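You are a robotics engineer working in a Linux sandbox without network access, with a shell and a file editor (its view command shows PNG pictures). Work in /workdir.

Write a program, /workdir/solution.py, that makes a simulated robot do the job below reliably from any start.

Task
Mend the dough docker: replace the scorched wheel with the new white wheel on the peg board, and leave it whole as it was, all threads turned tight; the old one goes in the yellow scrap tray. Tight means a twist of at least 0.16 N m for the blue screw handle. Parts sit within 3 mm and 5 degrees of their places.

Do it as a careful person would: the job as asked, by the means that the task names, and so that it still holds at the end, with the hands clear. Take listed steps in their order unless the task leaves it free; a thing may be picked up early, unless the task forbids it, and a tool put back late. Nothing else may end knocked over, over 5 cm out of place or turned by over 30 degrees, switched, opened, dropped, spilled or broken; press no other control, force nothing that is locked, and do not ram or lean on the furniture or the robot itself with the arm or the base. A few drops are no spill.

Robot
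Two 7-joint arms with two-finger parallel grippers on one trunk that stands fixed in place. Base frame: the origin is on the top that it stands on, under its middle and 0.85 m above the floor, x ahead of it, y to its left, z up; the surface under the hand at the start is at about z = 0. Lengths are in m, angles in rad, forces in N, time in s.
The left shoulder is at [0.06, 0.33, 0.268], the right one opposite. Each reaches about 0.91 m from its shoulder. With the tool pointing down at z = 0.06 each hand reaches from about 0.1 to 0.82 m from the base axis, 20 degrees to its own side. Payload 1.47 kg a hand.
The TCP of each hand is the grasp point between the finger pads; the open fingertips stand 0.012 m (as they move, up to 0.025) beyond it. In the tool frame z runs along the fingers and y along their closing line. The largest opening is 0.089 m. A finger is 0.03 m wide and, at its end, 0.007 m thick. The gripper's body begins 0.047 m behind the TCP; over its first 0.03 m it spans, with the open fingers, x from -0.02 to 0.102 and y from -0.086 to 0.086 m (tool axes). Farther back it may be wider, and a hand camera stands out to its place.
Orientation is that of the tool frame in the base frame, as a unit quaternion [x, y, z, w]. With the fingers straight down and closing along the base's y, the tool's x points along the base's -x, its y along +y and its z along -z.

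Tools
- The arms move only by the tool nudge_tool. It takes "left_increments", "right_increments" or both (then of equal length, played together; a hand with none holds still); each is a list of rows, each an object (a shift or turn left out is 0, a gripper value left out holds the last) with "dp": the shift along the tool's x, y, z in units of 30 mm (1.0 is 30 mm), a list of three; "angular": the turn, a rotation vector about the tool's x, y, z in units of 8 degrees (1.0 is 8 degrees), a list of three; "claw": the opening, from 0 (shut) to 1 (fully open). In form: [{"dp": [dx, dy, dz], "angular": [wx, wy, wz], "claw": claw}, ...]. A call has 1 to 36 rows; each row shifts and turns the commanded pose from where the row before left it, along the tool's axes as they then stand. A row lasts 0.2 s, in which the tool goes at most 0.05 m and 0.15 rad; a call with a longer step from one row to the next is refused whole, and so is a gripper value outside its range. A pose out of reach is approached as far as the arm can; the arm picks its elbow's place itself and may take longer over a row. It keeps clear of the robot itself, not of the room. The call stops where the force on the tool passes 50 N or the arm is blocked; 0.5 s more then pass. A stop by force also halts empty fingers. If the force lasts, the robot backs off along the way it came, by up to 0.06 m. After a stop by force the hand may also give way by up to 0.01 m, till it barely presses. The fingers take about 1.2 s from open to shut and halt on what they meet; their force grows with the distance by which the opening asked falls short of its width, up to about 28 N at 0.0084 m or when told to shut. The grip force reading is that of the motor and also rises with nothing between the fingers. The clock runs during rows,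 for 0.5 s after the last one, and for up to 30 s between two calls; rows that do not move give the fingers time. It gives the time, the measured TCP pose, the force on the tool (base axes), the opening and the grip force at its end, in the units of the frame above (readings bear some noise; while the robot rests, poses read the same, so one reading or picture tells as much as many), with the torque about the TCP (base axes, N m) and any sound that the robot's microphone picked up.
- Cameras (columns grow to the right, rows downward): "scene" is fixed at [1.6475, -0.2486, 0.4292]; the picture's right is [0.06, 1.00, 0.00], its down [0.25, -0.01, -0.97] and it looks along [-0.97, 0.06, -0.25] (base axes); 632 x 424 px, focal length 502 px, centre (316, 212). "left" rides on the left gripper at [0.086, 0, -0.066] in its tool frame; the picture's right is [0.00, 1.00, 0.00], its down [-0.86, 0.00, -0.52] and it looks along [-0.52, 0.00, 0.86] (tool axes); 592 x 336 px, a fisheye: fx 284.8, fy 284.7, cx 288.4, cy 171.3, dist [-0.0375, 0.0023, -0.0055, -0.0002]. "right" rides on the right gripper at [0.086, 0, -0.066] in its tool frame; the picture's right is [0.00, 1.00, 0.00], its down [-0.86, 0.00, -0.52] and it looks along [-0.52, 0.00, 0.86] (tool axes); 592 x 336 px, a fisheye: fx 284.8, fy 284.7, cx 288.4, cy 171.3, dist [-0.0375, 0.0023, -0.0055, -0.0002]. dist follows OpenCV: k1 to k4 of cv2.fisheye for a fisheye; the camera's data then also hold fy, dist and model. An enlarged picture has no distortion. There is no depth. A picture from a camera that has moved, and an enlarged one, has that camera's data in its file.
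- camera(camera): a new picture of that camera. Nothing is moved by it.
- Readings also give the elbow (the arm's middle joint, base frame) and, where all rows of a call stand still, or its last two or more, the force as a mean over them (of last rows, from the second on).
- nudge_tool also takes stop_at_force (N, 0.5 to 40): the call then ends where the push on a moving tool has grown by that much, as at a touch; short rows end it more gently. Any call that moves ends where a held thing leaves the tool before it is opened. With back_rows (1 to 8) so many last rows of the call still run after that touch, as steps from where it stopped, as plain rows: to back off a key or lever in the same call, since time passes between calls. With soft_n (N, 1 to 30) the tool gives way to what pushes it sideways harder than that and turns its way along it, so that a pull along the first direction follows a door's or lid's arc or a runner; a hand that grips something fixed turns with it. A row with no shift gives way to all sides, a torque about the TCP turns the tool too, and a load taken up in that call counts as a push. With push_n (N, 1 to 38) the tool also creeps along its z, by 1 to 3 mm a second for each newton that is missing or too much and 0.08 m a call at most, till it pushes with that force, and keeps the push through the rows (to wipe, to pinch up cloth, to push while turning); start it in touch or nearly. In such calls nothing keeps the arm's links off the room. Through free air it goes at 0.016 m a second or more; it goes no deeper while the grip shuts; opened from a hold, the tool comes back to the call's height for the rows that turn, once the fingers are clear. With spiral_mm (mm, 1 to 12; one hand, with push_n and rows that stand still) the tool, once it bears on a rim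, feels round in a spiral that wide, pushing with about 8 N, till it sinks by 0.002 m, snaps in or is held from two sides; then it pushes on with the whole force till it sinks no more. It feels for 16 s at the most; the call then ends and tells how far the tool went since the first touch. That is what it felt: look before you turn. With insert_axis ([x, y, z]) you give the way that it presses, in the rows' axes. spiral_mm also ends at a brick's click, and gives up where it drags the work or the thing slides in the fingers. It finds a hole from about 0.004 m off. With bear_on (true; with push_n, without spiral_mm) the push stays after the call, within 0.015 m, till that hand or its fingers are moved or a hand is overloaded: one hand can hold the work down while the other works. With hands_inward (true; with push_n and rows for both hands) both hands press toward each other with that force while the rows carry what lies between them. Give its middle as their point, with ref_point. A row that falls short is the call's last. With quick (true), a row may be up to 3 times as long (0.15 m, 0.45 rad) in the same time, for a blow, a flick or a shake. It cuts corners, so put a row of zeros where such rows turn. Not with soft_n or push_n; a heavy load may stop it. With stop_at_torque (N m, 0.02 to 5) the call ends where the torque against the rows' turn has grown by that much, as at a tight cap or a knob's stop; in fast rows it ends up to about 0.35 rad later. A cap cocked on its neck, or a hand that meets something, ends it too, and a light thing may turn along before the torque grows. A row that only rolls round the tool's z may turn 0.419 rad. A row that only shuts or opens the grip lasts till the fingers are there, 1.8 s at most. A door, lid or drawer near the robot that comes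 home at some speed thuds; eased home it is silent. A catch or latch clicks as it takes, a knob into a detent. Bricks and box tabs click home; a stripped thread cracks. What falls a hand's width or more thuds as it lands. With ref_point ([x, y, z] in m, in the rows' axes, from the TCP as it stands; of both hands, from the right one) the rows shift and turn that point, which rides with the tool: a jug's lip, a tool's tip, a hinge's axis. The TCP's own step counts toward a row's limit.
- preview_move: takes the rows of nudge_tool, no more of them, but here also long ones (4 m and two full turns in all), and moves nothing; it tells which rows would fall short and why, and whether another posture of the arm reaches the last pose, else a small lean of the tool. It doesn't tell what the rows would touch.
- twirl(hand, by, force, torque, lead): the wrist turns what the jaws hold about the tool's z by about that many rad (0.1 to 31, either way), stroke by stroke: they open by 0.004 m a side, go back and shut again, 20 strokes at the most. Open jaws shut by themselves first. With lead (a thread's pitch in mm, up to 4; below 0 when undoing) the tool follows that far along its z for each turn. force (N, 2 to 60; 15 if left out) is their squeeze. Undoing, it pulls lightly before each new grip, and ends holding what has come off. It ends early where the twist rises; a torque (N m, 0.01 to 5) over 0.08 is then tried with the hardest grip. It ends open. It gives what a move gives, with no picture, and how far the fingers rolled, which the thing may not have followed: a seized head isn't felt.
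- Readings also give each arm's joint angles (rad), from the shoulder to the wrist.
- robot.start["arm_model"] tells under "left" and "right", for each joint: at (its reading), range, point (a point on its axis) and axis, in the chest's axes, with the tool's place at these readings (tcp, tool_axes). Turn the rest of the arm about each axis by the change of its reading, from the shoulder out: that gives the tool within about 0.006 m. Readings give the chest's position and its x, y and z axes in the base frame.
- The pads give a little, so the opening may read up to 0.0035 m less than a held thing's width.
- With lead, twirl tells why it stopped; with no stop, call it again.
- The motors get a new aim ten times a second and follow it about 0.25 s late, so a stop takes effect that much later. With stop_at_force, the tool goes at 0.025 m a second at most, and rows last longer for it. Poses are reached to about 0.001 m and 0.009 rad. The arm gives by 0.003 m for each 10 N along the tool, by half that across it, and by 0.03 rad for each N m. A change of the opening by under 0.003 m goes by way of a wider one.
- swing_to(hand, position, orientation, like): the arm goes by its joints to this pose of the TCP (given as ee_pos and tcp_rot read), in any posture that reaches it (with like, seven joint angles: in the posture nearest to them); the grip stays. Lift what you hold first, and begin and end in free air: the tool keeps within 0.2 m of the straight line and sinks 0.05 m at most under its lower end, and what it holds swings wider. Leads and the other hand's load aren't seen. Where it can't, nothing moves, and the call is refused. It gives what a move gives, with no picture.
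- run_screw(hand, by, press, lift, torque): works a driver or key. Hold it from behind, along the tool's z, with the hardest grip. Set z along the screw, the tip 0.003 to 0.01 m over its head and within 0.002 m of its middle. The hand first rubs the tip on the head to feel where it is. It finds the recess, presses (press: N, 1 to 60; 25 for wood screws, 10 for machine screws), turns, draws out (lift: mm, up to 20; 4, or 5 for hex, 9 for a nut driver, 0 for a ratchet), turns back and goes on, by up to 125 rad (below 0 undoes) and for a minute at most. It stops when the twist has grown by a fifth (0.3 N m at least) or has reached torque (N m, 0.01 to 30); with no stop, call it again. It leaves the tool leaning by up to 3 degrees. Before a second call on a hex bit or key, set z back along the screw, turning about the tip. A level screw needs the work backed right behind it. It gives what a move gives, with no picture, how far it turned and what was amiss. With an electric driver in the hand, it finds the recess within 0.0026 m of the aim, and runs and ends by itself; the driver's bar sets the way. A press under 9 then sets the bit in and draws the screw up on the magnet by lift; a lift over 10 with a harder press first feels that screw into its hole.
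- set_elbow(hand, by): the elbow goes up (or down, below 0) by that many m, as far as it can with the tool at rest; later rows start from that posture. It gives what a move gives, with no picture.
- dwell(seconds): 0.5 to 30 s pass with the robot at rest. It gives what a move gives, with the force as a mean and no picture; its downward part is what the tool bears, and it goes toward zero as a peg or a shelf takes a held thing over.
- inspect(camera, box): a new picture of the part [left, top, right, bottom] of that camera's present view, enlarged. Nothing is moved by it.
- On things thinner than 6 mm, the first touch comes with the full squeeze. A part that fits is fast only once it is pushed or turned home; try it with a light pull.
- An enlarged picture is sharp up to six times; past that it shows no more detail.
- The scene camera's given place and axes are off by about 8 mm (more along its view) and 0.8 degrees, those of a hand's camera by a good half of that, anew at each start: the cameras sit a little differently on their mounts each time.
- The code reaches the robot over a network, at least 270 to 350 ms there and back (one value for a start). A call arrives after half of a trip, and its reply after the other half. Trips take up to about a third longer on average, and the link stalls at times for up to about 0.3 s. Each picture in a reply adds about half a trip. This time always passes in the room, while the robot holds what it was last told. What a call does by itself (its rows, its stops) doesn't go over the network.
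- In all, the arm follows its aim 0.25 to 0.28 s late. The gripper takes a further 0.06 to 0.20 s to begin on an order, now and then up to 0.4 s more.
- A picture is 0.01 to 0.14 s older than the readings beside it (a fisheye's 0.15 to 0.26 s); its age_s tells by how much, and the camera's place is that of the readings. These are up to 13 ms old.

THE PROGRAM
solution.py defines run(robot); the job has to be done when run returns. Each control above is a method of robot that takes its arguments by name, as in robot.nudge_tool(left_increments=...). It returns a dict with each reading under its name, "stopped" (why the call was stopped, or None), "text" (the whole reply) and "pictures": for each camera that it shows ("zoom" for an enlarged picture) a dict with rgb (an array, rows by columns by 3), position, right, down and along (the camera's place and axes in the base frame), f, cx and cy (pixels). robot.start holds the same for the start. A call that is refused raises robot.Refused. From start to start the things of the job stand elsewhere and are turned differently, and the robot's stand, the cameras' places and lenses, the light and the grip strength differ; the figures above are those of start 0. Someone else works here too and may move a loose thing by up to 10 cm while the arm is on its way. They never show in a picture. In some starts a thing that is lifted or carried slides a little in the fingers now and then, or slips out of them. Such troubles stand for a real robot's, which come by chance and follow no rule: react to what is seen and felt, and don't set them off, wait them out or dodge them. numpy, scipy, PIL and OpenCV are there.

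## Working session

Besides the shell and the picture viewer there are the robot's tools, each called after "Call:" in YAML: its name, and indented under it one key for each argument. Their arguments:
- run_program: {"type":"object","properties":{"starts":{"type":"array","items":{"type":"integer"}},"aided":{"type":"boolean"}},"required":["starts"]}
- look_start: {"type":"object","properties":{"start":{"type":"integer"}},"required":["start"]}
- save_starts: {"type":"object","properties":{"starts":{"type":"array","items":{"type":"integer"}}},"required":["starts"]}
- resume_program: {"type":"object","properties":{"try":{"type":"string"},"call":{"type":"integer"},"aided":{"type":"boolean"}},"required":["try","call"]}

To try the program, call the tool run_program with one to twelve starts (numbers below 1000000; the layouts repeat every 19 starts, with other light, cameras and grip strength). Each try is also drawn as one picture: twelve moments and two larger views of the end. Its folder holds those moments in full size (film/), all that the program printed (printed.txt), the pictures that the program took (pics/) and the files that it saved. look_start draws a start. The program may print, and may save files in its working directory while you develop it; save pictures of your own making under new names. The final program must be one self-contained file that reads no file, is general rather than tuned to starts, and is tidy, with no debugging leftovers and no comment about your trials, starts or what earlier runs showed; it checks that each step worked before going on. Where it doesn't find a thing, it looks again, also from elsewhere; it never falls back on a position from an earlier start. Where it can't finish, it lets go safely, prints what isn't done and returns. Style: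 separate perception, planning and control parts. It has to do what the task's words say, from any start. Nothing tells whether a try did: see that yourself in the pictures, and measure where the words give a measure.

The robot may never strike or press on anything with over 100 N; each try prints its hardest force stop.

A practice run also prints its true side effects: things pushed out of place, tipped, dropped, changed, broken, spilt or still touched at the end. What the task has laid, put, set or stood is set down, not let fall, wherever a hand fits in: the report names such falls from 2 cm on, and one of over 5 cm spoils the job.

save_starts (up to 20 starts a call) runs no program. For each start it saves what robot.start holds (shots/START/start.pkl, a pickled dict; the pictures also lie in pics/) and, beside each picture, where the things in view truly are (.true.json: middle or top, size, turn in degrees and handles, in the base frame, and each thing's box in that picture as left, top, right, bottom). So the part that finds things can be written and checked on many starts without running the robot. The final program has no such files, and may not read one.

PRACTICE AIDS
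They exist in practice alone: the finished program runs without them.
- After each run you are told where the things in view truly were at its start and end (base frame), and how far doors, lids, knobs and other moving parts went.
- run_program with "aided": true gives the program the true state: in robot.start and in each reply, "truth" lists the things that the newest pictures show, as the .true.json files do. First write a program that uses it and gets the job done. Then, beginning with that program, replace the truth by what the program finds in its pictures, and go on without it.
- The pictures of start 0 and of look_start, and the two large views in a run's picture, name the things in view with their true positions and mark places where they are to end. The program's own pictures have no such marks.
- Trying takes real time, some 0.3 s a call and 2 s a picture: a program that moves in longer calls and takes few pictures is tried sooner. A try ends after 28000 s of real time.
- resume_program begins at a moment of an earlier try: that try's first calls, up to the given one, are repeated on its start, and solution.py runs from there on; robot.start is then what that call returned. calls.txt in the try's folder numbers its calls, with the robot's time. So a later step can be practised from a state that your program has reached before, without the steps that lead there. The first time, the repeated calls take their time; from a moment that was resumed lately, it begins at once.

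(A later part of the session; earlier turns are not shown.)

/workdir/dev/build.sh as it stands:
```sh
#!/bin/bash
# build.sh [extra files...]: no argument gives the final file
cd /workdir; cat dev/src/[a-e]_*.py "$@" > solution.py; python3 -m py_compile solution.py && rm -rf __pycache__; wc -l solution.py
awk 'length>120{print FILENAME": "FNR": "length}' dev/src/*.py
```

```bash
cd /workdir; cat dev/src/d_control.py
```

```text
# ======================================================================================================================
# Control: one arm, its jaws and its camera
# ======================================================================================================================

SHIFT_UNIT, TURN_UNIT, MOST_ROWS = 0.03, 8 * DEG, 36
STILL = [{}, {}]
WRIST_END = 160 * DEG
MOST_STROKES = 14
SNUG, TIGHT, TIGHT_ENOUGH = 0.13, 0.21, 0.35


class Arm:
    """Plain moves and readings. Every move starts from the measured pose, so one that ends early leaves no error."""

    def __init__(self, robot, name):
        self.robot, self.name = robot, name
        self.load = None
        self.read(robot.start)
        self.lens = robot.start['pictures'][name]
        self.camera_error = np.zeros(6)
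        self.mount = self.pose.inverse() @ Camera(self.lens, self.camera_error).given

    def read(self, reply):
        def reading(key):
            return np.array(reply[f'{self.name}_{key}'])

        self.pose = Pose(reading('ee_pos'), Rotation.from_quat(reading('tcp_rot')).as_matrix())
        self.stance = Stance.of(self.pose)
        self.joints, self.opening = reading('joint angles'), float(reading('gripper_width'))
        self.force = reading('mean force' if f'{self.name}_mean force' in reply else 'contact_force')
        self.torque = reading('torque')
        if self.load and (self.opening < 0.55 * self.load.part.shape.width or 'left the tool' in str(reply['stopped'])):
            part, self.load = self.load.part, None
            part.pose = Pose.upright(at_height(self.pose.p, part.shape.height / 2))
            raise Lost(f'the {part.name} slipped out of the {self.name} hand')

    @property
    def twist(self):
        return self.joints[6]

    def play(self, rows, **stops):
        """Runs the rows; tells whether one of the stops that were asked for ended them."""
        for first in range(0, len(rows), MOST_ROWS):
            reply = self.robot.nudge_tool(**{f'{self.name}_increments': rows[first:first + MOST_ROWS]}, **stops)
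            self.read(reply)
            if reply['stopped'] and (not stops or 'passed its limit' in reply['stopped']):
                raise Trouble(f'the {self.name} hand was stopped')
            if reply['stopped'] or any('out of reach' in key for key in reply):
                return bool(reply['stopped'])
        return False

    def rows(self, poses):
        """The rows that take the tool from where it is through the poses."""
        steps = [a.inverse() @ b for a, b in zip([self.pose] + poses, poses)]
        return [{'dp': (step.p / SHIFT_UNIT).tolist(),
                 'angular': (Rotation.from_matrix(step.R).as_rotvec() / TURN_UNIT).tolist()} for step in steps]

    def glide(self, stances, step):
        """Rows along straight legs through the stances, with a pause at each corner."""
        poses = []
        for a, b in zip([self.stance] + stances, stances):
            count = math.ceil(max(np.linalg.norm(b.p - a.p) / step, turn_between(a, b) / 0.13))
            poses += [a.toward(b, (k + 1) / count).pose for k in range(count)] + [b.pose] * (b is not stances[-1])
        return self.rows(poses or [stances[-1].pose])

    @staticmethod
    def roll(turn, rise=0.0, step=0.4):
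        """Rows that turn the upright tool anticlockwise, as seen from above, while it rises."""
        count = max(1, math.ceil(abs(turn) / step))
        return [{'dp': [0, 0, -rise / count / SHIFT_UNIT], 'angular': [0, 0, -turn / count / TURN_UNIT]}] * count

    def nearest(self, stance):
        return Stance(stance.p, self.stance.yaw + wrap(stance.yaw - self.stance.yaw), stance.pitch)

    def is_at(self, stance, tolerance):
        return (np.linalg.norm(stance.p - self.pose.p) < tolerance
                and turn_between(self.stance, self.nearest(stance)) < 0.01 + 4 * tolerance)

    def follow(self, stances, step=0.035):
        self.play(self.glide(stances, step) + STILL)

    def settle(self, stance, tolerance=0.0006):
        """Goes straight to a stance close by and takes out what the arm's give leaves of the way."""
        for attempt in range(4):
            if self.is_at(stance, tolerance):
                return
            self.follow([self.stance.toward(self.nearest(stance), 0.8 if attempt else 1.0)], 0.02)
        if not self.is_at(stance, 0.003):
            raise Trouble(f'the {self.name} hand does not come to its place')

    def feel(self, stance, force, step):
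        """Goes straight to a stance, step by step; tells whether a touch stopped the hand."""
        return self.play(self.glide([self.nearest(stance)], step), stop_at_force=force)

    def rise(self, by):
        self.follow([self.stance.raised(by)], 0.025)

    def swing(self, stance, joints):
        try:
            self.read(self.robot.swing_to(hand=self.name, position=stance.p.tolist(), like=joints.tolist(),
                                          orientation=Rotation.from_matrix(stance.pose.R).as_quat().tolist()))
        except self.robot.Refused as refusal:
            raise Trouble(f'the {self.name} arm cannot change its posture') from refusal

    def weight(self):
        """The mean downward force on the resting tool."""
        self.play(STILL * 2)
        return -self.force[2]

    def open(self, opening):
        if self.load:
            self.load.part.pose, self.load = self.pose @ self.load.pose, None
        if abs(self.opening - opening) > 0.002:
            self.play([{'claw': min(1.0, opening / WIDEST)}])

    def grip(self, part):
        """Shuts the jaws on the part, where it was seen."""
        self.play([{'claw': 0.0}])
        narrowest = 2 * part.shape.radius if part.shape is SCORCHED else part.shape.width
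        if not narrowest - 0.004 < self.opening < 2 * part.shape.reach + 0.002:
            raise Trouble(f'the jaws did not shut on the {part.name}')
        held = self.pose.inverse() @ part.pose
        self.load = Load(part, Pose(held.p * [1, 0, 1], held.R))

    def view(self):
        return View(self.robot.camera(camera=self.name)['pictures'][self.name], self.camera_error)

    def close_view(self, shape, pose, margin):
        box = Camera(self.lens, self.camera_error, self.pose @ self.mount).box_round(shape, pose, margin)
        return View(self.robot.inspect(camera=self.name, box=box)['pictures']['zoom'], self.camera_error)


class Hand(Arm):
    """An arm with its planner: the checked moves that the job is made of."""

    def __init__(self, robot, name, planner):
        super().__init__(robot, name)
        self.planner, self.linkage, self.scene = planner, planner.linkage, planner.scene
        self.calibrated = False

    def travel(self, goal):
        """Goes to a stance by a free way. Where a joint nears its end, the arm first takes a fresh posture."""
        for attempt in range(3):
            if self.is_at(goal, 0.012 if attempt else 0.004):
                return
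            if attempt or self.linkage.margins(self.joints)[[0, 2, 4]].min() < 0.7:
                self.stretch(self.planner.perch(goal.p))
            self.cross(self.planner.unwrapped(self.stance, self.twist, goal))
        if not self.is_at(goal, 0.012):
            raise Trouble(f'the {self.name} hand does not get to its place')

    def cross(self, goal):
        self.follow(self.planner.route(self.stance, goal, self.opening, self.load))

    def stretch(self, stance):
        """Rises clear of everything and swings to a high stance, with the elbow up."""
        if self.pose.p[2] < SWING_HEIGHT - 0.03:
            self.cross(Stance(self.planner.perch(self.pose.p).p, self.stance.yaw))
        if self.pose.p[2] < SWING_HEIGHT - 0.03:
            self.rise(SWING_HEIGHT - self.pose.p[2])
        if self.pose.p[2] < SWING_HEIGHT - 0.03:
            raise Trouble(f'the {self.name} hand cannot rise')
        self.swing(stance, self.linkage.solve(stance))

    def rest(self):
        if not self.is_at(self.planner.rest(), 0.03):
            self.stretch(self.planner.rest())

    def withdraw(self):
        self.rise(min(self.scene.headroom(self.stance), max(0.0, SWING_HEIGHT - self.pose.p[2])))

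    def aim(self, plan, look):
        """Hovers over the stance that the plan gives, looks, and plans anew till the stance stays; gives it."""
        for attempt in range(4):
            stance = plan()
            if stance is None:
                raise Trouble(f'the {self.name} hand has no stance for that')
            above = stance.raised(self.scene.headroom(stance))
            near = level_distance(above.p, self.pose.p) < 0.02 and turn_between(self.stance, self.nearest(above)) < 0.3
            if attempt and near:
                return stance
            self.travel(above)
            look()
        raise Trouble(f'the {self.name} hand finds no steady aim')

    def look(self, part, half=0.012):
        """Measures where a part is; tells how far that is from where it was thought to be."""
        found = see_again(self.close_view(part.shape, part.pose, half + 0.002), part, half, self.scene.docker)
        if found.quality < FAIR:
            raise Lost(f'the {part.name} is not where it was')
        moved, part.pose = np.linalg.norm(found.pose.p - part.pose.p), found.pose
        return moved

    def look_at_load(self):
        """Measures how the load sits in the jaws, since it may have slid."""
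        part, held = self.load
        view = self.close_view(part.shape, self.pose @ held, 0.012)
        found = see_in_hand(view, part.shape, view.given @ self.mount.inverse(), held)
        if found.quality > FAIR:
            self.load = Load(part, found.pose)

    def look_before_grip(self, part):
        self.look(part)
        if part.fallen and part.shape is HANDLE:
            view = self.close_view(HANDLE, part.pose, 0.005)
            if shows_hole(view, HANDLE, part.pose) == (part.pose.local(view.camera.p)[2] > 0):
                part.pose = flipped(part.pose)

    def take(self, part):
        """Grips a part and lifts it clear; the handle is unscrewed for that."""
        self.open(grip_opening(part))
        stance = self.aim(lambda: self.planner.grasp(part, self.twist), lambda: self.look_before_grip(part))
        clear = stance.raised(self.scene.headroom(stance))
        self.settle(clear, 0.002)
        if self.feel(stance, 6, 0.005):
            if self.pose.p[2] > stance.p[2] + 0.005:
                raise Trouble(f'the fingers met something on their way to the {part.name}')
            stance = stance.raised(self.pose.p[2] + 0.0005 - stance.p[2])
        self.settle(stance)
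        if part.loose and self.look(part, 0.006) > 0.003:
            raise Trouble(f'the {part.name} has moved')
        self.grip(part)
        if part.shape is HANDLE and not part.loose:
            self.unscrew()
        start = self.stance
        if self.feel(start.raised(clear.p[2] - start.p[2]), 6, 0.005):
            self.follow([start], 0.005)
            self.open(grip_opening(part))
            raise Trouble(f'the {part.name} is stuck')
        part.loose = True

    def lower(self, stance, gap_above, leeway):
        """Comes down from a little above a stance till the load bears on something, at most the leeway too high."""
        self.settle(stance.raised(gap_above))
        if not (self.feel(stance.raised(0.006), 6, 0.004) or self.feel(stance.raised(-0.007), 3, 0.0012)):
            raise Trouble(f'the {self.load.part.name} does not come to rest')
        if self.pose.p[2] - stance.p[2] > leeway:
            raise Trouble(f'the {self.load.part.name} has met something on its way down')

    def release(self, opening=None):
        self.open(opening or grip_opening(self.load.part))
        self.withdraw()

    def put_down(self):
        """Lowers the load straight down, on whatever is there, and lets go."""
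        self.feel(self.stance.raised(-self.pose.p[2]), 4, 0.005)
        self.release()

    def sees_bare_table(self, place):
        screens = np.split(finger_points(self.opening), 2) + [load_points(self.load)]
        return is_bare_round(self.view(), place, [self.pose.apply(corners) for corners in screens])

    def free_turn(self, way):
        """How far the wrist can still turn anticlockwise (way 1) or clockwise (way -1)."""
        return WRIST_END - way * self.linkage.sense * self.twist

    def stroke(self, rows, **stops):
        """Turns the handle; tells by how much, and whether a stop ended it."""
        before = self.twist
        stopped = self.play(rows, **stops)
        return abs(self.twist - before), stopped

    def regrip(self, way):
        """Lets go of the handle, winds the wrist back by whole flats and grips again, on the docker's axis."""
        handle, height = self.load.part, self.pose.p[2]
        self.open(grip_opening(handle))
        self.play(self.roll(-way * (self.free_turn(-way) // HANDLE.period) * HANDLE.period))
        self.settle(Stance(at_height(self.scene.docker, height), self.stance.yaw), 0.0012)
        self.grip(handle)

    def is_held_down(self):
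        """Tries the load with a light pull."""
        start = self.stance
        held = self.feel(start.raised(0.007), 3, 0.001) or self.weight() > 2.2
        if held:
            self.follow([start], 0.002)
        return held

    def unscrew(self):
        turned = 0.0
        for _ in range(MOST_STROKES):
            turn = self.free_turn(1)
            turned += self.stroke(self.roll(turn, THREAD_PITCH * turn / TURN))[0]
            if turned > (THREAD_TURNS - 0.1) * TURN and not self.is_held_down():
                return
            self.regrip(1)
        self.release()
        raise Failure('the handle does not come off')

    def start_thread(self):
        """The first stroke goes about the docker's axis, however the handle sits in the jaws."""
        axis, turn = self.scene.docker, -self.free_turn(-1)
        angles = np.linspace(0, turn, 1 + math.ceil(abs(turn) / 0.14))[1:]
        tool = Pose.upright(axis).inverse() @ self.pose
        poses = [Pose.upright(axis + (THREAD_PITCH * angle / TURN - 0.001) * UP, angle) @ tool for angle in angles]
        return self.stroke(self.rows(poses), stop_at_torque=2 * SNUG)[0]

    def screw(self):
        """Turns the handle on: briskly for most of the thread, then slowly till it is snug, then tight."""
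        turned = self.start_thread()
        self.regrip(-1)
        for _ in range(MOST_STROKES):
            brisk = min(self.free_turn(-1), (THREAD_TURNS - 0.25) * TURN - turned)
            turn, step = (brisk, 0.4) if brisk > 0.2 else (self.free_turn(-1) - 25 * DEG, 5 * DEG)
            done, snug = self.stroke(self.roll(-turn, -THREAD_PITCH * turn / TURN, step), stop_at_torque=SNUG)
            turned += done
            if snug and turned > (THREAD_TURNS - 1) * TURN and self.tighten():
                return
            if snug or self.free_turn(-1) < 45 * DEG:
                self.regrip(-1)
        self.release()
        raise Lost('the handle does not come tight')

    def tighten(self):
        """Turns on in small steps; tells whether the twist then stays well above what is asked."""
        twists = []
        for _ in range(10):
            self.play(self.roll(-2 * DEG) + STILL)
            twists.append(self.torque[2])
            if twists[-1] > TIGHT_ENOUGH or (len(twists) > 2 and min(twists[-3:]) > TIGHT):
                return True
        return False
```

```bash
cd /workdir; cat dev/src/e_job.py; cat dev/wrap.py; cat dev/inject.py; cat tmp/ed.py; cat dev/lg.sh; cat tmp/geo.py
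```

```text
# ======================================================================================================================
# The job
# ======================================================================================================================

WORK_MIDDLE, WORK_HALF = np.array([0.5, 0.0, 0.0]), 0.42
SURVEY_POINTS = [np.array([x, y, 0.0]) for y in (0.0, 0.25, -0.25) for x in (0.55, 0.3)]
SEARCH_OFFSETS = [np.zeros(3)] + list(circle(0.22, 0.0, 5))
ATTEMPTS = 10


class Job:
    """The main hand takes the docker apart and builds it up again; the one nearer the tray takes the scrap there."""

    def __init__(self, robot):
        start = robot.start
        chest = Pose(start['chest position'], np.array(start['chest axes']).T)
        linkages = {name: Linkage(start['arm_model'][name], chest) for name in ('left', 'right')}
        self.scene = Scene([linkage.shoulder for linkage in linkages.values()])
        self.hands = [Hand(robot, name, Planner(linkage, self.scene)) for name, linkage in linkages.items()]
        self.views = [View(start['pictures'][hand.name], hand.camera_error) for hand in self.hands]
        self.main = self.second = self.active = self.new_wheel = None
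        self.stack, self.parked = [], []

    # ---- the steps ----

    def survey(self):
        scene = self.scene
        scene.tray = next(self.finds(TRAY, TRAY.height / 2, SURE))
        self.hands.sort(key=lambda hand: -level_distance(hand.linkage.shoulder, scene.tray.p))
        self.main, self.second = self.hands
        for rough in self.finds(HANDLE, HANDLE_HEIGHT, FAIR):
            if self.measure_docker(rough):
                break
        self.views = list(self.wide_views([at_height(0.6 * scene.docker, 0.0)]))
        self.new_wheel = Part(WHEEL, next(self.finds(WHEEL, PEG_HEIGHT, CLEAR)), loose=True)
        scene.parts.append(self.new_wheel)
        scene.board = self.new_wheel.pose.p

    def take_apart(self):
        while self.stack:
            part = self.stack[-1]
            if part.shape is WHEEL:
                self.retry(part, lambda: self.examine(part))
            if part.shape is SCORCHED:
                return
            self.move(part, self.main)
            self.parked.append(self.stack.pop())
        raise Failure('the scorched wheel lies deeper than the fingers reach')

    def scrap_old_wheel(self):
        self.move(self.stack[-1], self.second, self.put_in_tray)
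        self.new_wheel.seat = self.stack.pop().seat

    def build_up(self):
        for part in [self.new_wheel] + self.parked[:0:-1]:
            self.move(part, self.main, self.put_on_spindle)
            self.stack.append(part)

    def screw_tight(self):
        self.move(self.parked[0], self.main, self.put_on_spindle)

    def let_go(self):
        """Leaves both hands empty and out of the way."""
        for hand in sorted(self.hands, key=lambda hand: hand is not self.active):
            for step in (lambda: hand.load and self.park(hand, hand), lambda: hand.load and hand.put_down(),
                         lambda: hand.load or hand.rest()):
                try:
                    step()
                except (Trouble, Failure) as trouble:
                    print(f'While letting go: {trouble}.')

    # ---- finding things ----

    def call(self, hand):
        """Makes way for a hand to work. Its camera is first set right on the stack, which the other has measured."""
        if hand is not self.active:
            self.hands[hand is self.hands[0]].rest()
            self.active = hand
            hand.stretch(hand.planner.perch(WORK_MIDDLE))
        if self.main and self.main.calibrated and not hand.calibrated:
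            top = next(part for part in self.stack[::-1] if not part.loose)
            self.calibrate(hand, top)
        return hand

    def calibrate(self, hand, part):
        yaw = None
        for _ in range(2):
            stance = hand.planner.outlook(part.pose.p, NEAR, hand.twist, avoid=yaw)
            if stance:
                hand.travel(stance)
                view = hand.close_view(part.shape, part.pose, 0.018)
                found, error = calibrated([view], part.shape, part.pose, np.zeros(6))
                if found.quality > FAIR:
                    hand.camera_error, hand.calibrated = error, True
                    return
                yaw = stance.yaw
        raise Trouble(f'the {hand.name} camera does not show the {part.name}')

    def look_from(self, point, distance, avoid=None):
        """Brings a camera to bear on the point; gives its hand, or None."""
        for hand in self.hands:
            if hand.planner.outlook(point, distance, hand.twist, avoid):
                self.call(hand).travel(hand.planner.outlook(point, distance, hand.twist, avoid))
                return hand
        return None

    def wide_views(self, points):
        """Pictures of the table round each point, from two sides."""
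        for point in points:
            hand = None
            for _ in range(2):
                hand = self.look_from(point, FAR, hand and hand.stance.yaw)
                if not hand:
                    break
                view = hand.view()
                self.scene.table.add(view)
                yield view

    def finds(self, shape, height, quality):
        """Poses of things like that at that height: in the pictures at hand, then in new ones from all over."""
        for view in itertools.chain(self.views, self.wide_views(SURVEY_POINTS)):
            for found in see_upright(view, shape, at_height(WORK_MIDDLE, height), WORK_HALF)[:2]:
                if found.quality > quality:
                    yield found.pose
        raise Failure(f'the {shape.name} is nowhere to be seen')

    def measure_docker(self, rough):
        """Looks at the handle from four sides, which gives both the docker's axis and the error of the camera."""
        scene, hand = self.scene, self.call(self.main)
        scene.docker, scene.parts = rough.p, [Part(HANDLE, rough)]
        above = rough.p + (HANDLE.height / 2 + 0.042) * UP
        stance = Stance(above, hand.linkage.yaw_for(above, 135 * DEG * hand.linkage.sense))
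        if hand.linkage.solve(stance) is None:
            return False
        hand.travel(stance)
        views = [hand.close_view(HANDLE, rough, 0.018)]
        for _ in range(3):
            hand.play(hand.roll(-TURN / 4) + STILL)
            views.append(hand.close_view(HANDLE, rough, 0.018))
        rough = Pose.upright(at_height(rough.p, HANDLE_HEIGHT))
        found, error = calibrated(views, HANDLE, rough, [0.02, 0.02, 0, 0.005, 0.005, 0.2])
        if found.quality < FAIR:
            return False
        hand.camera_error, hand.calibrated, scene.docker = error, True, found.pose.p
        for shape, height in STACK[::-1] + ((HANDLE, HANDLE_HEIGHT),):
            seat = Pose.upright(at_height(scene.docker, height), found.pose.yaw)
            self.stack.append(Part(shape, seat, seat))
        scene.parts = list(self.stack)
        return True

    def examine(self, wheel):
        """Tells whether the wheel on top of the stack is the scorched one, and notes how its spikes stand."""
        hand = self.call(self.main)
        hand.open(grip_opening(wheel))
        hand.aim(lambda: hand.planner.grasp(wheel, hand.twist), lambda: None)
        view, height = hand.close_view(WHEEL, wheel.seat, 0.008), wheel.seat.p[2]
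        found, shape = max(((see_on_spindle(view, shape, self.scene.docker, height - 0.002, height + 0.002), shape)
                            for shape in (WHEEL, SCORCHED)), key=lambda pair: pair[0].quality)
        if found.quality < FAIR:
            raise Trouble('there is no wheel on top of the stack')
        wheel.shape, wheel.pose, wheel.seat = shape, found.pose, Pose.upright(wheel.seat.p, found.pose.yaw)
        if shape is SCORCHED:
            wheel.spikes = spikes_present(view, shape, found.pose)

    def find_tray(self, hand):
        """Looks at the tray below the hand; if it isn't there, looks for it all over."""
        view, old = hand.view(), self.scene.tray
        found = best_of(sightings(view, TRAY, [old], 0.02, [0.004, 0.004, 0.002, 0, 0, 0.05]), old)
        if found.quality < FAIR:
            found = best_of(see_upright(view, TRAY, old.p, 0.14), old)
            if found.quality < CLEAR:
                self.views = []
                found = Sighting(next(self.finds(TRAY, TRAY.height / 2, SURE)), SURE)
        self.scene.tray = found.pose

    def search(self, part):
        """Finds a part that isn't where it was thought to be: on the spindle, or else on the table."""
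        last, shape = part.pose.p, part.shape
        if part.seat and level_distance(last, self.scene.docker) < 0.04 and self.is_on_spindle(part):
            return
        part.loose, part.pose = True, Pose.upright(at_height(last, shape.height / 2))
        others = [other.pose.p for other in self.scene.parts if other.loose and other is not part]
        for view in self.wide_views([at_height(last, 0.0) + offset for offset in SEARCH_OFFSETS]):
            suspects = []
            for pose, quality in see_dropped(view, shape, last, 0.42):
                if quality > FAINT and all(level_distance(pose.p, p) > 0.025 for p in others + suspects):
                    suspects.append(pose.p)
            if any(self.is_at_point(part, point) for point in suspects[:3]):
                return
        raise Failure(f'the {part.name} is nowhere to be seen')

    def is_on_spindle(self, part):
        hand = self.look_from(part.seat.p, NEAR)
        if hand:
            low = part.seat.p[2] - 0.002
            view = hand.close_view(part.shape, part.seat, 0.03)
            found = see_on_spindle(view, part.shape, self.scene.docker, low, STUD_TOP + part.shape.height / 2)
            if found.quality > CLEAR:
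                part.pose, part.loose = found.pose, False
                return True
        return False

    def is_at_point(self, part, point):
        """Has a close look at what may be the part."""
        shape, before = part.shape, part.pose
        part.pose = Pose.upright(point)
        hand = self.look_from(point, NEAR)
        part.pose = before
        if hand:
            view = hand.close_view(shape, Pose.upright(point), 0.035)
            pose, quality = see_any_way(view, shape, point, 0.02)
            if quality > CLEAR and (not shape.bore or pose.tilt > 0.5 or shows_hole(view, shape, pose)):
                part.pose = pose
                if shape is SCORCHED:
                    part.spikes = spikes_present(view, shape, pose)
                if shape.bore and not part.fallen and pose.p[2] > PEG_HEIGHT - 0.005:
                    self.scene.board = pose.p
                return True
        return False

    # ---- moving parts ----

    def retry(self, part, attempt):
        """Repeats an attempt with a part till it ends without trouble; after each trouble the hand gets clear."""
        trouble = None
        for _ in range(ATTEMPTS):
            try:
                if trouble:
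                    self.recover(part, trouble)
                return attempt()
            except Trouble as error:
                trouble = error
                print(f'Trying again: {trouble}.')
        raise Failure(f'the {part.name} gives too much trouble')

    def recover(self, part, trouble):
        hand = self.active
        if not hand.load:
            hand.open(max(hand.opening, grip_opening(part)))
        hand.withdraw()
        if isinstance(trouble, Lost):
            self.search(part)

    def move(self, part, hand, deliver=None):
        """Has the hand deliver the part, or park it.

        A part that is still held after a trouble, or that only the other hand reaches, is parked and gripped afresh.
        """
        def attempt():
            for _ in range(5):
                if not self.active.load:
                    able = [h for h in (hand, *self.hands) if h.planner.grasp(part, h.twist)]
                    if not able:
                        raise Failure(f'neither hand can grip the {part.name}')
                    fallen = part.fallen
                    self.call(able[0]).take(part)
                    if deliver and able[0] is hand and not fallen:
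                        return deliver(hand)
                self.park(self.active, hand)
                if not deliver and not part.fallen:
                    return None
            raise Trouble(f'the {part.name} does not come within reach')

        self.retry(part, attempt)

    def park(self, hand, taker):
        """Sets the load down on a bare place of the table."""
        part, table = hand.load.part, self.scene.table
        for attempt in range(3):
            place = hand.planner.parking(hand.load, hand.twist, taker.linkage)
            stance = hand.aim(lambda: hand.planner.laying(hand.load, place, hand.twist), hand.look_at_load)
            if hand.sees_bare_table(place):
                break
            table.block(place, 0.04)
        hand.lower(stance, 0.025, 0.012)
        hand.release()
        part.come_to_rest(0.0)
        hand.look(part)

    def put_in_tray(self, hand):
        def look():
            hand.rise(0.04)
            self.find_tray(hand)
            hand.look_at_load()

        part = hand.load.part
        hand.lower(hand.aim(lambda: hand.planner.scrapping(hand.load, hand.twist), look), 0.035, 0.012)
        hand.release(hand.opening + 0.007)
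        part.come_to_rest(TRAY_FLOOR)
        hand.look(part)
        hand.rise(0.04)
        self.find_tray(hand)
        if not self.scene.in_tray(part.pose.p):
            raise Trouble(f'the {part.name} is not in the tray')

    def put_on_spindle(self, hand):
        """Slides a ring down into its seat, or screws the handle tight; then looks whether it sits right."""
        part = hand.load.part
        handle, foot = part.shape is HANDLE, part.seat.p[2] - part.shape.height / 2
        stance = hand.aim(lambda: hand.planner.seating(hand.load, 2 * hand.linkage.sense if handle else hand.twist),
                          hand.look_at_load)
        if handle:
            thread = THREAD_TURNS * THREAD_PITCH
            hand.lower(stance.raised(thread), STUD_TOP + 0.008 - foot - thread, 0.0035)
            part.loose = False
            hand.screw()
        else:
            hand.lower(stance, STUD_TOP + 0.008 - foot, SHOULDER - 0.003 - foot)
        hand.release()
        part.loose, part.pose = False, part.seat
        hand.look(part, 0.006)
        askew = part.shape.spike_tip and abs(part.pose.yaw - part.seat.yaw) > 4 * DEG
        if askew or abs(part.pose.p[2] - part.seat.p[2]) > 0.002:
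            raise Trouble(f'the {part.name} does not sit right')


def run(robot):
    job = Job(robot)
    steps = [('finding the docker, the tray and the new wheel', job.survey),
             ('taking off the parts above the scorched wheel', job.take_apart),
             ('putting the scorched wheel in the tray', job.scrap_old_wheel),
             ('putting the new wheel and the other rings on', job.build_up),
             ('screwing the handle tight', job.screw_tight)]
    try:
        while steps:
            steps[0][1]()
            del steps[0]
        print('The docker is mended.')
    except (Trouble, Failure, robot.Refused) as reason:
        print(f'Stopped: {reason}. Not done: ' + '; '.join(name for name, _ in steps) + '.')
    job.let_go()


# ---- development logging only ----
import sys, time, traceback, pickle
_out = None
_truth = []
_n = [0]
_rec = []
def _log(*a): print(*a, file=_out)
def _r(v, k=4): return ' '.join(f'{x:.{k}f}' for x in np.ravel(v))
_NAMES = {'handle': 'blue screw handle', 'collar': 'steel collar', 'spacer': 'red spacer', 'scrap tray': 'yellow scrap tray'}
def _vs(shape, pose):
    c = [t for t in _truth if t['name'] == _NAMES.get(shape.name, shape.name) and 'centre' in t]
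    if not c: return ''
    t = min(c, key=lambda t: np.linalg.norm(t['centre'] - pose.p))
    return f"err {_r((pose.p - t['centre']) * 1e3, 1)} yaw {wrap(pose.yaw - t['yaw'] * DEG, shape.period or TURN) / DEG:.0f} ttilt {t.get('tilt')}"
def _show(shape, s, frame=None):
    p = frame @ s.pose if frame else s.pose
    return f'{shape.name} q {s.quality:.2f} p {_r(s.pose.p)} tilt {p.tilt / DEG:.1f} yaw {p.yaw / DEG:.0f} {_vs(shape, p)}'
class _Robot:
    def __init__(s, robot):
        s._r = robot; s.start = robot.start; s.Refused = robot.Refused; s.t0 = time.time(); s.clock = 0
        _truth[:] = robot.start.get('truth') or []
    def __getattr__(s, name):
        def call(**k):
            t = time.time()
            try: r = getattr(s._r, name)(**k)
            except s.Refused as e:
                _log('REFUSED', name, e); raise
            _n[0] += 1
            if r.get('truth'): _truth[:] = r['truth']
            if name in ('camera', 'inspect'):
                _log(f'[{_n[0]}] {name} {k}'); return r
            a = k.get('hand') or ('left' if 'left_increments' in k else 'right')
            rows = k.get(a + '_increments', [])
            st = Stance.of(Pose(r[a + '_ee_pos'], Rotation.from_quat(r[a + '_tcp_rot']).as_matrix()))
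            fn = [f.name for f in traceback.extract_stack()[-6:-1] if f.name not in ('play', 'call', 'inner', '<lambda>', '_nudge')]
            extra = [l[:150] for l in r['text'].split('\n') if not l.startswith(('left_', 'right_', 'chest', 'clock', 'stopped')) and 'joints allow' not in l and 'truth' not in l[:8]]
            _log(f"[{_n[0]}] {time.time() - s.t0:.0f}/{r['clock']:.0f} {a[0]} {'.'.join(fn[-2:])} n{len(rows)} p {_r(st.p)} y{st.yaw / DEG:.0f} p{st.pitch / DEG:.0f} w {r[a + '_gripper_width']:.4f} f {_r(r.get(a + '_mean force', r[a + '_contact_force']), 1)} tz {r[a + '_torque'][2]:.2f} q {_r(r[a + '_joint angles'], 1)}",
                 'STOP ' + r['stopped'].split(':')[0][11:17] + r['stopped'].split(':')[-1][:28] if r['stopped'] else '', extra or '')
            return r
        return call
def _patch(name, report, when=None):
    f = globals()[name]
    def inner(*a, **k):
        if when and not when(*a, **k): return f(*a, **k)
        t = time.process_time(); r = f(*a, **k)
        _log(f'    {name} {time.process_time() - t:.1f}s', report(r, *a, **k))
        _rec.append((name, _n[0], [x.error if isinstance(x, View) else None if isinstance(x, list) else (x.p, x.R) if isinstance(x, Pose) else x.name if isinstance(x, Shape) else (x.name, x.pose.p, x.pose.R, x.loose) if isinstance(x, Part) else x for x in a], list(_truth)))
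        if len(_rec) % 10 == 0: pickle.dump(_rec, open('rec.pkl', 'wb'))
        return r
    globals()[name] = inner
_patch('see_again', lambda r, v, part, *a: _show(part.shape, r))
_patch('see_in_hand', lambda r, v, sh, tool, exp: _show(sh, r, tool) + f' slid {_r((r.pose.p - exp.p) * 1e3, 1)}')
_patch('see_on_spindle', lambda r, v, sh, *a: _show(sh, r))
_patch('see_dropped', lambda r, v, sh, *a: [_show(sh, x) for x in r[:4]])
_patch('see_upright', lambda r, v, sh, p, half, *a: [_show(sh, x) for x in r[:2]] if half > 0.05 else '')
_patch('calibrated', lambda r, v, sh, *a: _show(sh, r[0]) + f' cam {_r(r[1][:3] * 1e3, 1)} {_r(r[1][3:] / DEG, 2)}')
_patch('spikes_present', lambda r, v, sh, pose: [round(pose.yaw / DEG + 30 * k) % 360 for k in r])
_patch('shows_hole', lambda r, *a: r)
_patch('sightings', lambda r, v, sh, *a, **k: [_show(sh, x) for x in r[:1]], lambda v, sh, *a, **k: sh is TRAY)
_patch('see_any_way', lambda r, v, sh, *a: _show(sh, r))
_patch('is_bare_round', lambda r, *a: r)
def _method(cls, name):
    f = getattr(cls, name)
    def inner(self, *a, **k):
        _log(f'== {name}', *[x.name for x in a if hasattr(x, 'name')])
        return f(self, *a, **k)
    setattr(cls, name, inner)
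for _m in 'survey examine move park put_in_tray put_on_spindle recover search let_go calibrate'.split(): _method(Job, _m)
for _m in 'take unscrew screw tighten stretch'.split(): _method(Hand, _m)
_print = print
def print(*a, file=None):
    _print(*a, file=_out)
    if file is None: _print(*a)
_run = run
def run(robot):
    global _out
    _out = open('log.txt', 'w', buffering=1)
    r = _Robot(robot)
    try: _run(r)
    except Exception: print(traceback.format_exc(limit=-4))
    pickle.dump(_rec, open('rec.pkl', 'wb'))
    print(f'{_n[0]} calls, {time.time() - r.t0:.0f} s')


# ---- development only: drops parts on purpose to practise the recovery ----
_jobs = []
_init = Job.__init__
def _keep(self, robot):
    _jobs.append(self); _init(self, robot)
Job.__init__ = _keep
_HAZARD, _MOST = 1 / 70, 5
_state = dict(n=0, rng=None)
def _nudge(s, **k):
    call = _Robot.__getattr__(s, 'nudge_tool')
    if _state['rng'] is None: _state['rng'] = np.random.default_rng(int(np.sum(s.start['pictures']['left']['rgb'])))
    a = 'left' if 'left_increments' in k else 'right'
    job = _jobs[0]; hand = [h for h in job.hands if h.name == a][0]; rows = k[a + '_increments']
    if hand.load and _state['n'] < _MOST:
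        pose = hand.pose
        for i, row in enumerate(rows):
            dp = np.array(row.get('dp', [0, 0, 0])) * 0.03
            pose = pose @ Pose(dp, rotation(np.array(row.get('angular', [0, 0, 0])) * 8 * DEG))
            at = (pose @ hand.load.pose).p; foot = at[2] - hand.load.part.shape.height / 2
            free = foot > STUD_TOP + 0.003 if level_distance(at, job.scene.docker) < 0.01 else foot > 0.02
            if free and np.linalg.norm(dp) > 0.003 and _state['rng'].random() < _HAZARD:
                _state['n'] += 1
                _log(f'DROP {hand.load.part.name} at {_r(at)} rel {_r(at - job.scene.docker * [1, 1, 0], 3)}')
                j = max(0, i - 1)
                rows = rows[:j] + [dict(rows[j], claw=min(1, (hand.opening + 0.012) / WIDEST))] + rows[j + 1:j + 3]
                call(**dict(k, **{a + '_increments': rows}))
                r = dict(call(**{a + '_increments': [{}] * 3})); r['stopped'] = 'the held thing left the tool'
                return r
    return call(**k)
_Robot.nudge_tool = _nudge
def edit(p,*pairs):
    p='/workdir/dev/'+p; s=open(p).read()
    for a,b in zip(pairs[::2],pairs[1::2]):
        assert s.count(a)==1,(s.count(a),a[:80]); s=s.replace(a,b)
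    open(p,'w').write(s)
def between(p,a,b,new):
    p='/workdir/dev/'+p; s=open(p).read(); assert s.count(a)==1,(s.count(a),a); i=s.index(a); j=s.index(b,i+1) if b else len(s); open(p,'w').write(s[:i]+new+s[j:])
#!/bin/bash
# lg.sh RUN FROM TO : compact log between two call numbers
awk -v a=$2 -v b=$3 '/^\[[0-9]+\]/{n=substr($1,2)+0} n>=a&&n<=b' /workdir/runs/$1/log.txt | grep -v -E '^\[[0-9]+\] (inspect|camera)|see_upright [0-9.]+s $' | awk '/see_on_spindle/{h=$0;next} /see_again/{h=""} h!=""{print h;h=""} {print}' | sed -E -e 's/ q( -?[0-9]\.[0-9]){7}//; s/^\[([0-9]+)\] [0-9]+\/[0-9]+/\1/; s/ [0-9.]+s / /; s/ ttilt 0//; s/ tilt 0.0//; s/row [0-9]+ +the force on the tool chang/F/; s/0\.([0-9]{4})/.\1/g; s/ p-?0 / /; s/^ +/ /' | cut -c1-${4:-170}
import sys; sys.path.insert(0,'/workdir/dev')
from P import *
import json
def pic(run,name):
    d=json.load(open(f'/workdir/runs/{run}/pics/{name}.json')); d['rgb']=cv2.imread(f'/workdir/runs/{run}/pics/{name}.png')[...,::-1].copy(); return d
def cam_error(run,which=0):
    l=[x for x in open(f'/workdir/runs/{run}/log.txt') if 'calibrated' in x and 'q 0.00' not in x][which].split('cam')[1].split()
    return np.array([float(x) for x in l])*([1e-3]*3+[DEG]*3)
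def ortho(v,c,z,half=0.08,n=400,yaw=135*DEG):
    g=np.linspace(-half,half,n); X,Y=np.meshgrid(g,g); pts=Pose.upright(at_height(c,z),yaw).apply(np.stack([X,-Y,0*X],-1))
    im=np.clip(sample(v.rgb,v.pixels(pts))*1.6,0,255).astype(np.uint8)
    for k in range(0,n,int(n*0.01/2/half)): im[k,::4]=(0,255,0); im[::4,k]=(0,255,0)
    return im
if 0:
    r='010_start26'; e=cam_error(r); v=View(pic(r,'247_left'),e); v2=View(pic(r,'229_left'),e)
    mont([ortho(v,[.431,.021],0.005),ortho(v,[.431,.021],0.06),ortho(v,[.26,.209],0.008,yaw=118*DEG),ortho(v2,[.431,.021],0.005),ortho(v2,[.431,.021],0.0,0.16),ortho(v2,[.26,.209],0.008,yaw=118*DEG)],3,400,'/workdir/tmp/a.png')
def name_of(run,n):
    """picture file of log call n"""
    import os,re
    k=sum(1 for l in open(f'/workdir/runs/{run}/log.txt') if re.match(r'\[\d+\] (inspect|camera)',l) and int(l[1:l.index(']')])<=n)
    return sorted(f[:-4] for f in os.listdir(f'/workdir/runs/{run}/pics') if f.endswith('png') and not f.startswith('000'))[k-1]
def sheet(items,cols,H,g=1.5):
    mont([np.clip(pic(r,name_of(r,n))['rgb']*g,0,255).astype(np.uint8) for r,n in items],cols,H,'/workdir/tmp/a.png',[f'{r[-2:]}:{n}' for r,n in items])
```

```bash
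cd /workdir; cp solution.py tmp/exp_012.py; dev/build.sh; cat tmp/exp_012.py | tail -50; dev/lg.sh 011_start31 40 90 190
```

```text
1742 solution.py
import numpy as np
def run(robot):
    def go(tag, rows, **k):
        r = robot.nudge_tool(left_increments=rows, **k)
        f = r.get('left_mean force', r['left_contact_force'])
        print(tag, 'z %.4f q7 %.0f w %.4f fz %.1f tz %.2f' % (r['left_ee_pos'][2], np.degrees(r['left_joint angles'][6]), r['left_gripper_width'], f[2], r['left_torque'][2]), (r['stopped'] or '')[:30])
        return r
    up = lambda mm: {'dp': [0, 0, -mm / 30]}
    z0 = go('rest', [{}] * 3)['left_ee_pos'][2]
    r = go('pull', [up(1)] * 7, stop_at_force=3); r = go('hold', [{}] * 4)
    if r['left_ee_pos'][2] > z0 + 0.005 and r['left_mean force'][2] > -2:
        go('free', [up(4)] * 4, stop_at_force=6); go('down', [up(-4)] * 4); r = go('touch', [up(-1.2)] * 10, stop_at_force=3)
        go('pull2', [up(1)] * 7, stop_at_force=3); go('hold', [{}] * 4); return
    go('back', [up((z0 - r['left_ee_pos'][2]) * 1e3)] + [{}] * 2)
    for k in range(8):
        r = go('turn', [{'angular': [0, 0, -5 / 8]}] * 2, stop_at_torque=0.12); r2 = go(' hold', [{}] * 2)
        if r['stopped']: break
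    r = go('pull', [up(1)] * 7, stop_at_force=3); r = go('hold', [{}] * 4)
40 l regrip._nudge n14 p .6082 .0568 .2934 y-2 w .0432 f 0.3 0.1 -0.1 tz 0.02  
41 l grip._nudge n1 p .6080 .0569 .2942 y-1 w .0258 f 0.2 -0.1 0.4 tz -0.01  
42 l stroke._nudge n14 p .6085 .0569 .2954 y-61 w .0258 f 0.0 -1.1 -1.0 tz -0.01  
43 l open._nudge n1 p .6082 .0569 .2963 y-61 w .0427 f -0.1 -0.2 -0.6 tz -0.01  
44 l regrip._nudge n14 p .6085 .0572 .2958 y-1 w .0433 f -0.2 -1.0 -0.8 tz -0.02  
45 l grip._nudge n1 p .6085 .0572 .2963 y-1 w .0262 f 0.1 0.1 0.1 tz 0.01  
46 l stroke._nudge n14 p .6079 .0571 .2974 y-61 w .0262 f 0.6 -1.2 0.2 tz -0.02  
47 l open._nudge n1 p .6080 .0570 .2974 y-61 w .0430 f -0.0 0.2 0.2 tz 0.01  
48 l regrip._nudge n14 p .6083 .0575 .2978 y-1 w .0430 f -0.6 0.5 0.0 tz 0.00  
49 l grip._nudge n1 p .6080 .0570 .2979 y-0 w .0257 f -0.1 -0.2 0.1 tz -0.03  
50 l stroke._nudge n14 p .6079 .0574 .2989 y-61 w .0257 f 0.6 -0.8 0.6 tz -0.04  
51 l open._nudge n1 p .6081 .0573 .2988 y-61 w .0430 f -0.0 0.1 0.2 tz 0.02  
52 l regrip._nudge n14 p .6083 .0572 .2984 y-1 w .0436 f 0.1 0.7 -0.1 tz 0.00  
53 l grip._nudge n1 p .6082 .0569 .2985 y-1 w .0262 f 0.1 -0.0 0.3 tz -0.01  
54 l stroke._nudge n14 p .6084 .0576 .2999 y-61 w .0262 f -0.3 0.2 -0.5 tz -0.03  
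55 l feel._nudge n8 p .6072 .0577 .3072 y-61 w .0262 f -0.3 0.2 -0.3 tz 0.01  
56 l weight._nudge n4 p .6072 .0577 .3072 y-61 w .0262 f 0.1 0.1 -0.6 tz 0.01  
DROP handle at .6071 .0579 .3052 rel -0.001 0.001 0.305
57 l feel._nudge n6 p .6085 .0570 .3346 y-61 w .0380 f 0.6 -0.3 -0.3 tz 0.00  
58 l feel._nudge n3 p .6085 .0571 .3345 y-61 w .0380 f 0.0 0.0 -0.3 tz 0.03  
Trying again: the handle slipped out of the left hand.
== recover handle
59 l open._nudge n1 p .6085 .0570 .3345 y-61 w .0428 f -0.2 0.2 0.2 tz -0.02  
60 l follow._nudge n5 p .6076 .0585 .3867 y-61 w .0428 f -0.5 0.3 0.5 tz 0.03  
== search handle
61 l follow._nudge n14 p .5887 .0447 .3784 y-150 w .0428 f 0.2 0.1 -0.1 tz -0.01  
 see_on_spindle handle q 0.86 p .6085 .0571 .2731 yaw 4 err 0.5 0.1 -0.9 yaw -0
== take handle
63 l follow._nudge n7 p .6093 .0566 .3508 y-116 w .0428 f 0.4 0.2 -0.1 tz 0.02  
 see_again handle q 0.93 p .6083 .0572 .2740 yaw 3 err 0.3 0.2 -0.0 yaw -1
65 l feel._nudge n11 p .6077 .0573 .2994 y-116 w .0428 f 0.1 -0.2 0.4 tz 0.00  
66 l follow._nudge n3 p .6077 .0573 .2993 y-117 w .0428 f 0.2 -0.3 0.4 tz -0.01  
67 l follow._nudge n3 p .6087 .0575 .2988 y-117 w .0428 f 0.0 0.4 0.2 tz 0.00  
68 l grip._nudge n1 p .6086 .0572 .2988 y-117 w .0262 f -0.2 -0.1 0.2 tz -0.01  
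== unscrew
69 l stroke._nudge n4 p .6087 .0558 .2990 y-48 w .0270 f -0.5 -0.4 0.1 tz -0.50  
70 l open._nudge n1 p .6090 .0563 .2990 y-47 w .0429 f -0.1 -0.2 -0.1 tz -0.07  
71 l regrip._nudge n14 p .6098 .0565 .2985 y13 w .0429 f 0.3 0.3 0.0 tz 0.00  
72 l follow._nudge n3 p .6072 .0571 .2994 y13 w .0429 f -0.0 -0.1 0.1 tz 0.02  
73 l grip._nudge n1 p .6073 .0568 .2995 y13 w .0272 f -0.1 -0.4 0.2 tz -0.05  
74 l stroke._nudge n13 p .6083 .0567 .3003 y-57 w .0268 f -0.1 -1.2 0.8 tz -0.01  
75 l open._nudge n1 p .6083 .0572 .3003 y-57 w .0429 f 0.0 -0.1 -0.1 tz 0.01  
76 l regrip._nudge n14 p .6080 .0572 .3006 y3 w .0429 f 0.2 0.4 -0.7 tz -0.01  
77 l grip._nudge n1 p .6081 .0571 .3006 y3 w .0267 f 0.3 0.1 -0.1 tz 0.00  
78 l stroke._nudge n14 p .6080 .0566 .3021 y-58 w .0274 f 0.1 -1.4 0.2 tz -0.05  
79 l open._nudge n1 p .6081 .0568 .3021 y-58 w .0431 f -0.2 -0.4 -0.1 tz -0.01  
80 l regrip._nudge n14 p .6071 .0565 .3025 y2 w .0431 f -0.6 -0.4 -0.4 tz -0.03  
81 l follow._nudge n3 p .6080 .0578 .3023 y2 w .0431 f -0.1 0.2 -0.2 tz 0.02  
82 l grip._nudge n1 p .6080 .0577 .3024 y3 w .0269 f 0.3 -0.4 0.3 tz 0.03  
83 l stroke._nudge n14 p .6085 .0576 .3032 y-57 w .0269 f -1.5 -2.1 -0.2 tz -0.06  
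84 l open._nudge n1 p .6085 .0580 .3033 y-57 w .0428 f -0.0 -0.4 -0.3 tz 0.01  
85 l regrip._nudge n14 p .6090 .0576 .3030 y3 w .0428 f 0.3 -0.6 -0.3 tz 0.01  
86 l grip._nudge n1 p .6091 .0576 .3035 y3 w .0265 f 0.1 -0.1 -0.0 tz -0.01  
87 l stroke._nudge n14 p .6088 .0576 .3047 y-57 w .0266 f -1.7 0.3 0.1 tz -0.03  
88 l open._nudge n1 p .6090 .0577 .3047 y-58 w .0428 f -0.2 -0.4 -0.3 tz -0.03  
89 l regrip._nudge n14 p .6086 .0574 .3043 y2 w .0428 f -0.2 -1.0 0.6 tz 0.03  
90 l grip._nudge n1 p .6086 .0574 .3045 y2 w .0269 f -0.1 0.0 0.3 tz -0.01  
```

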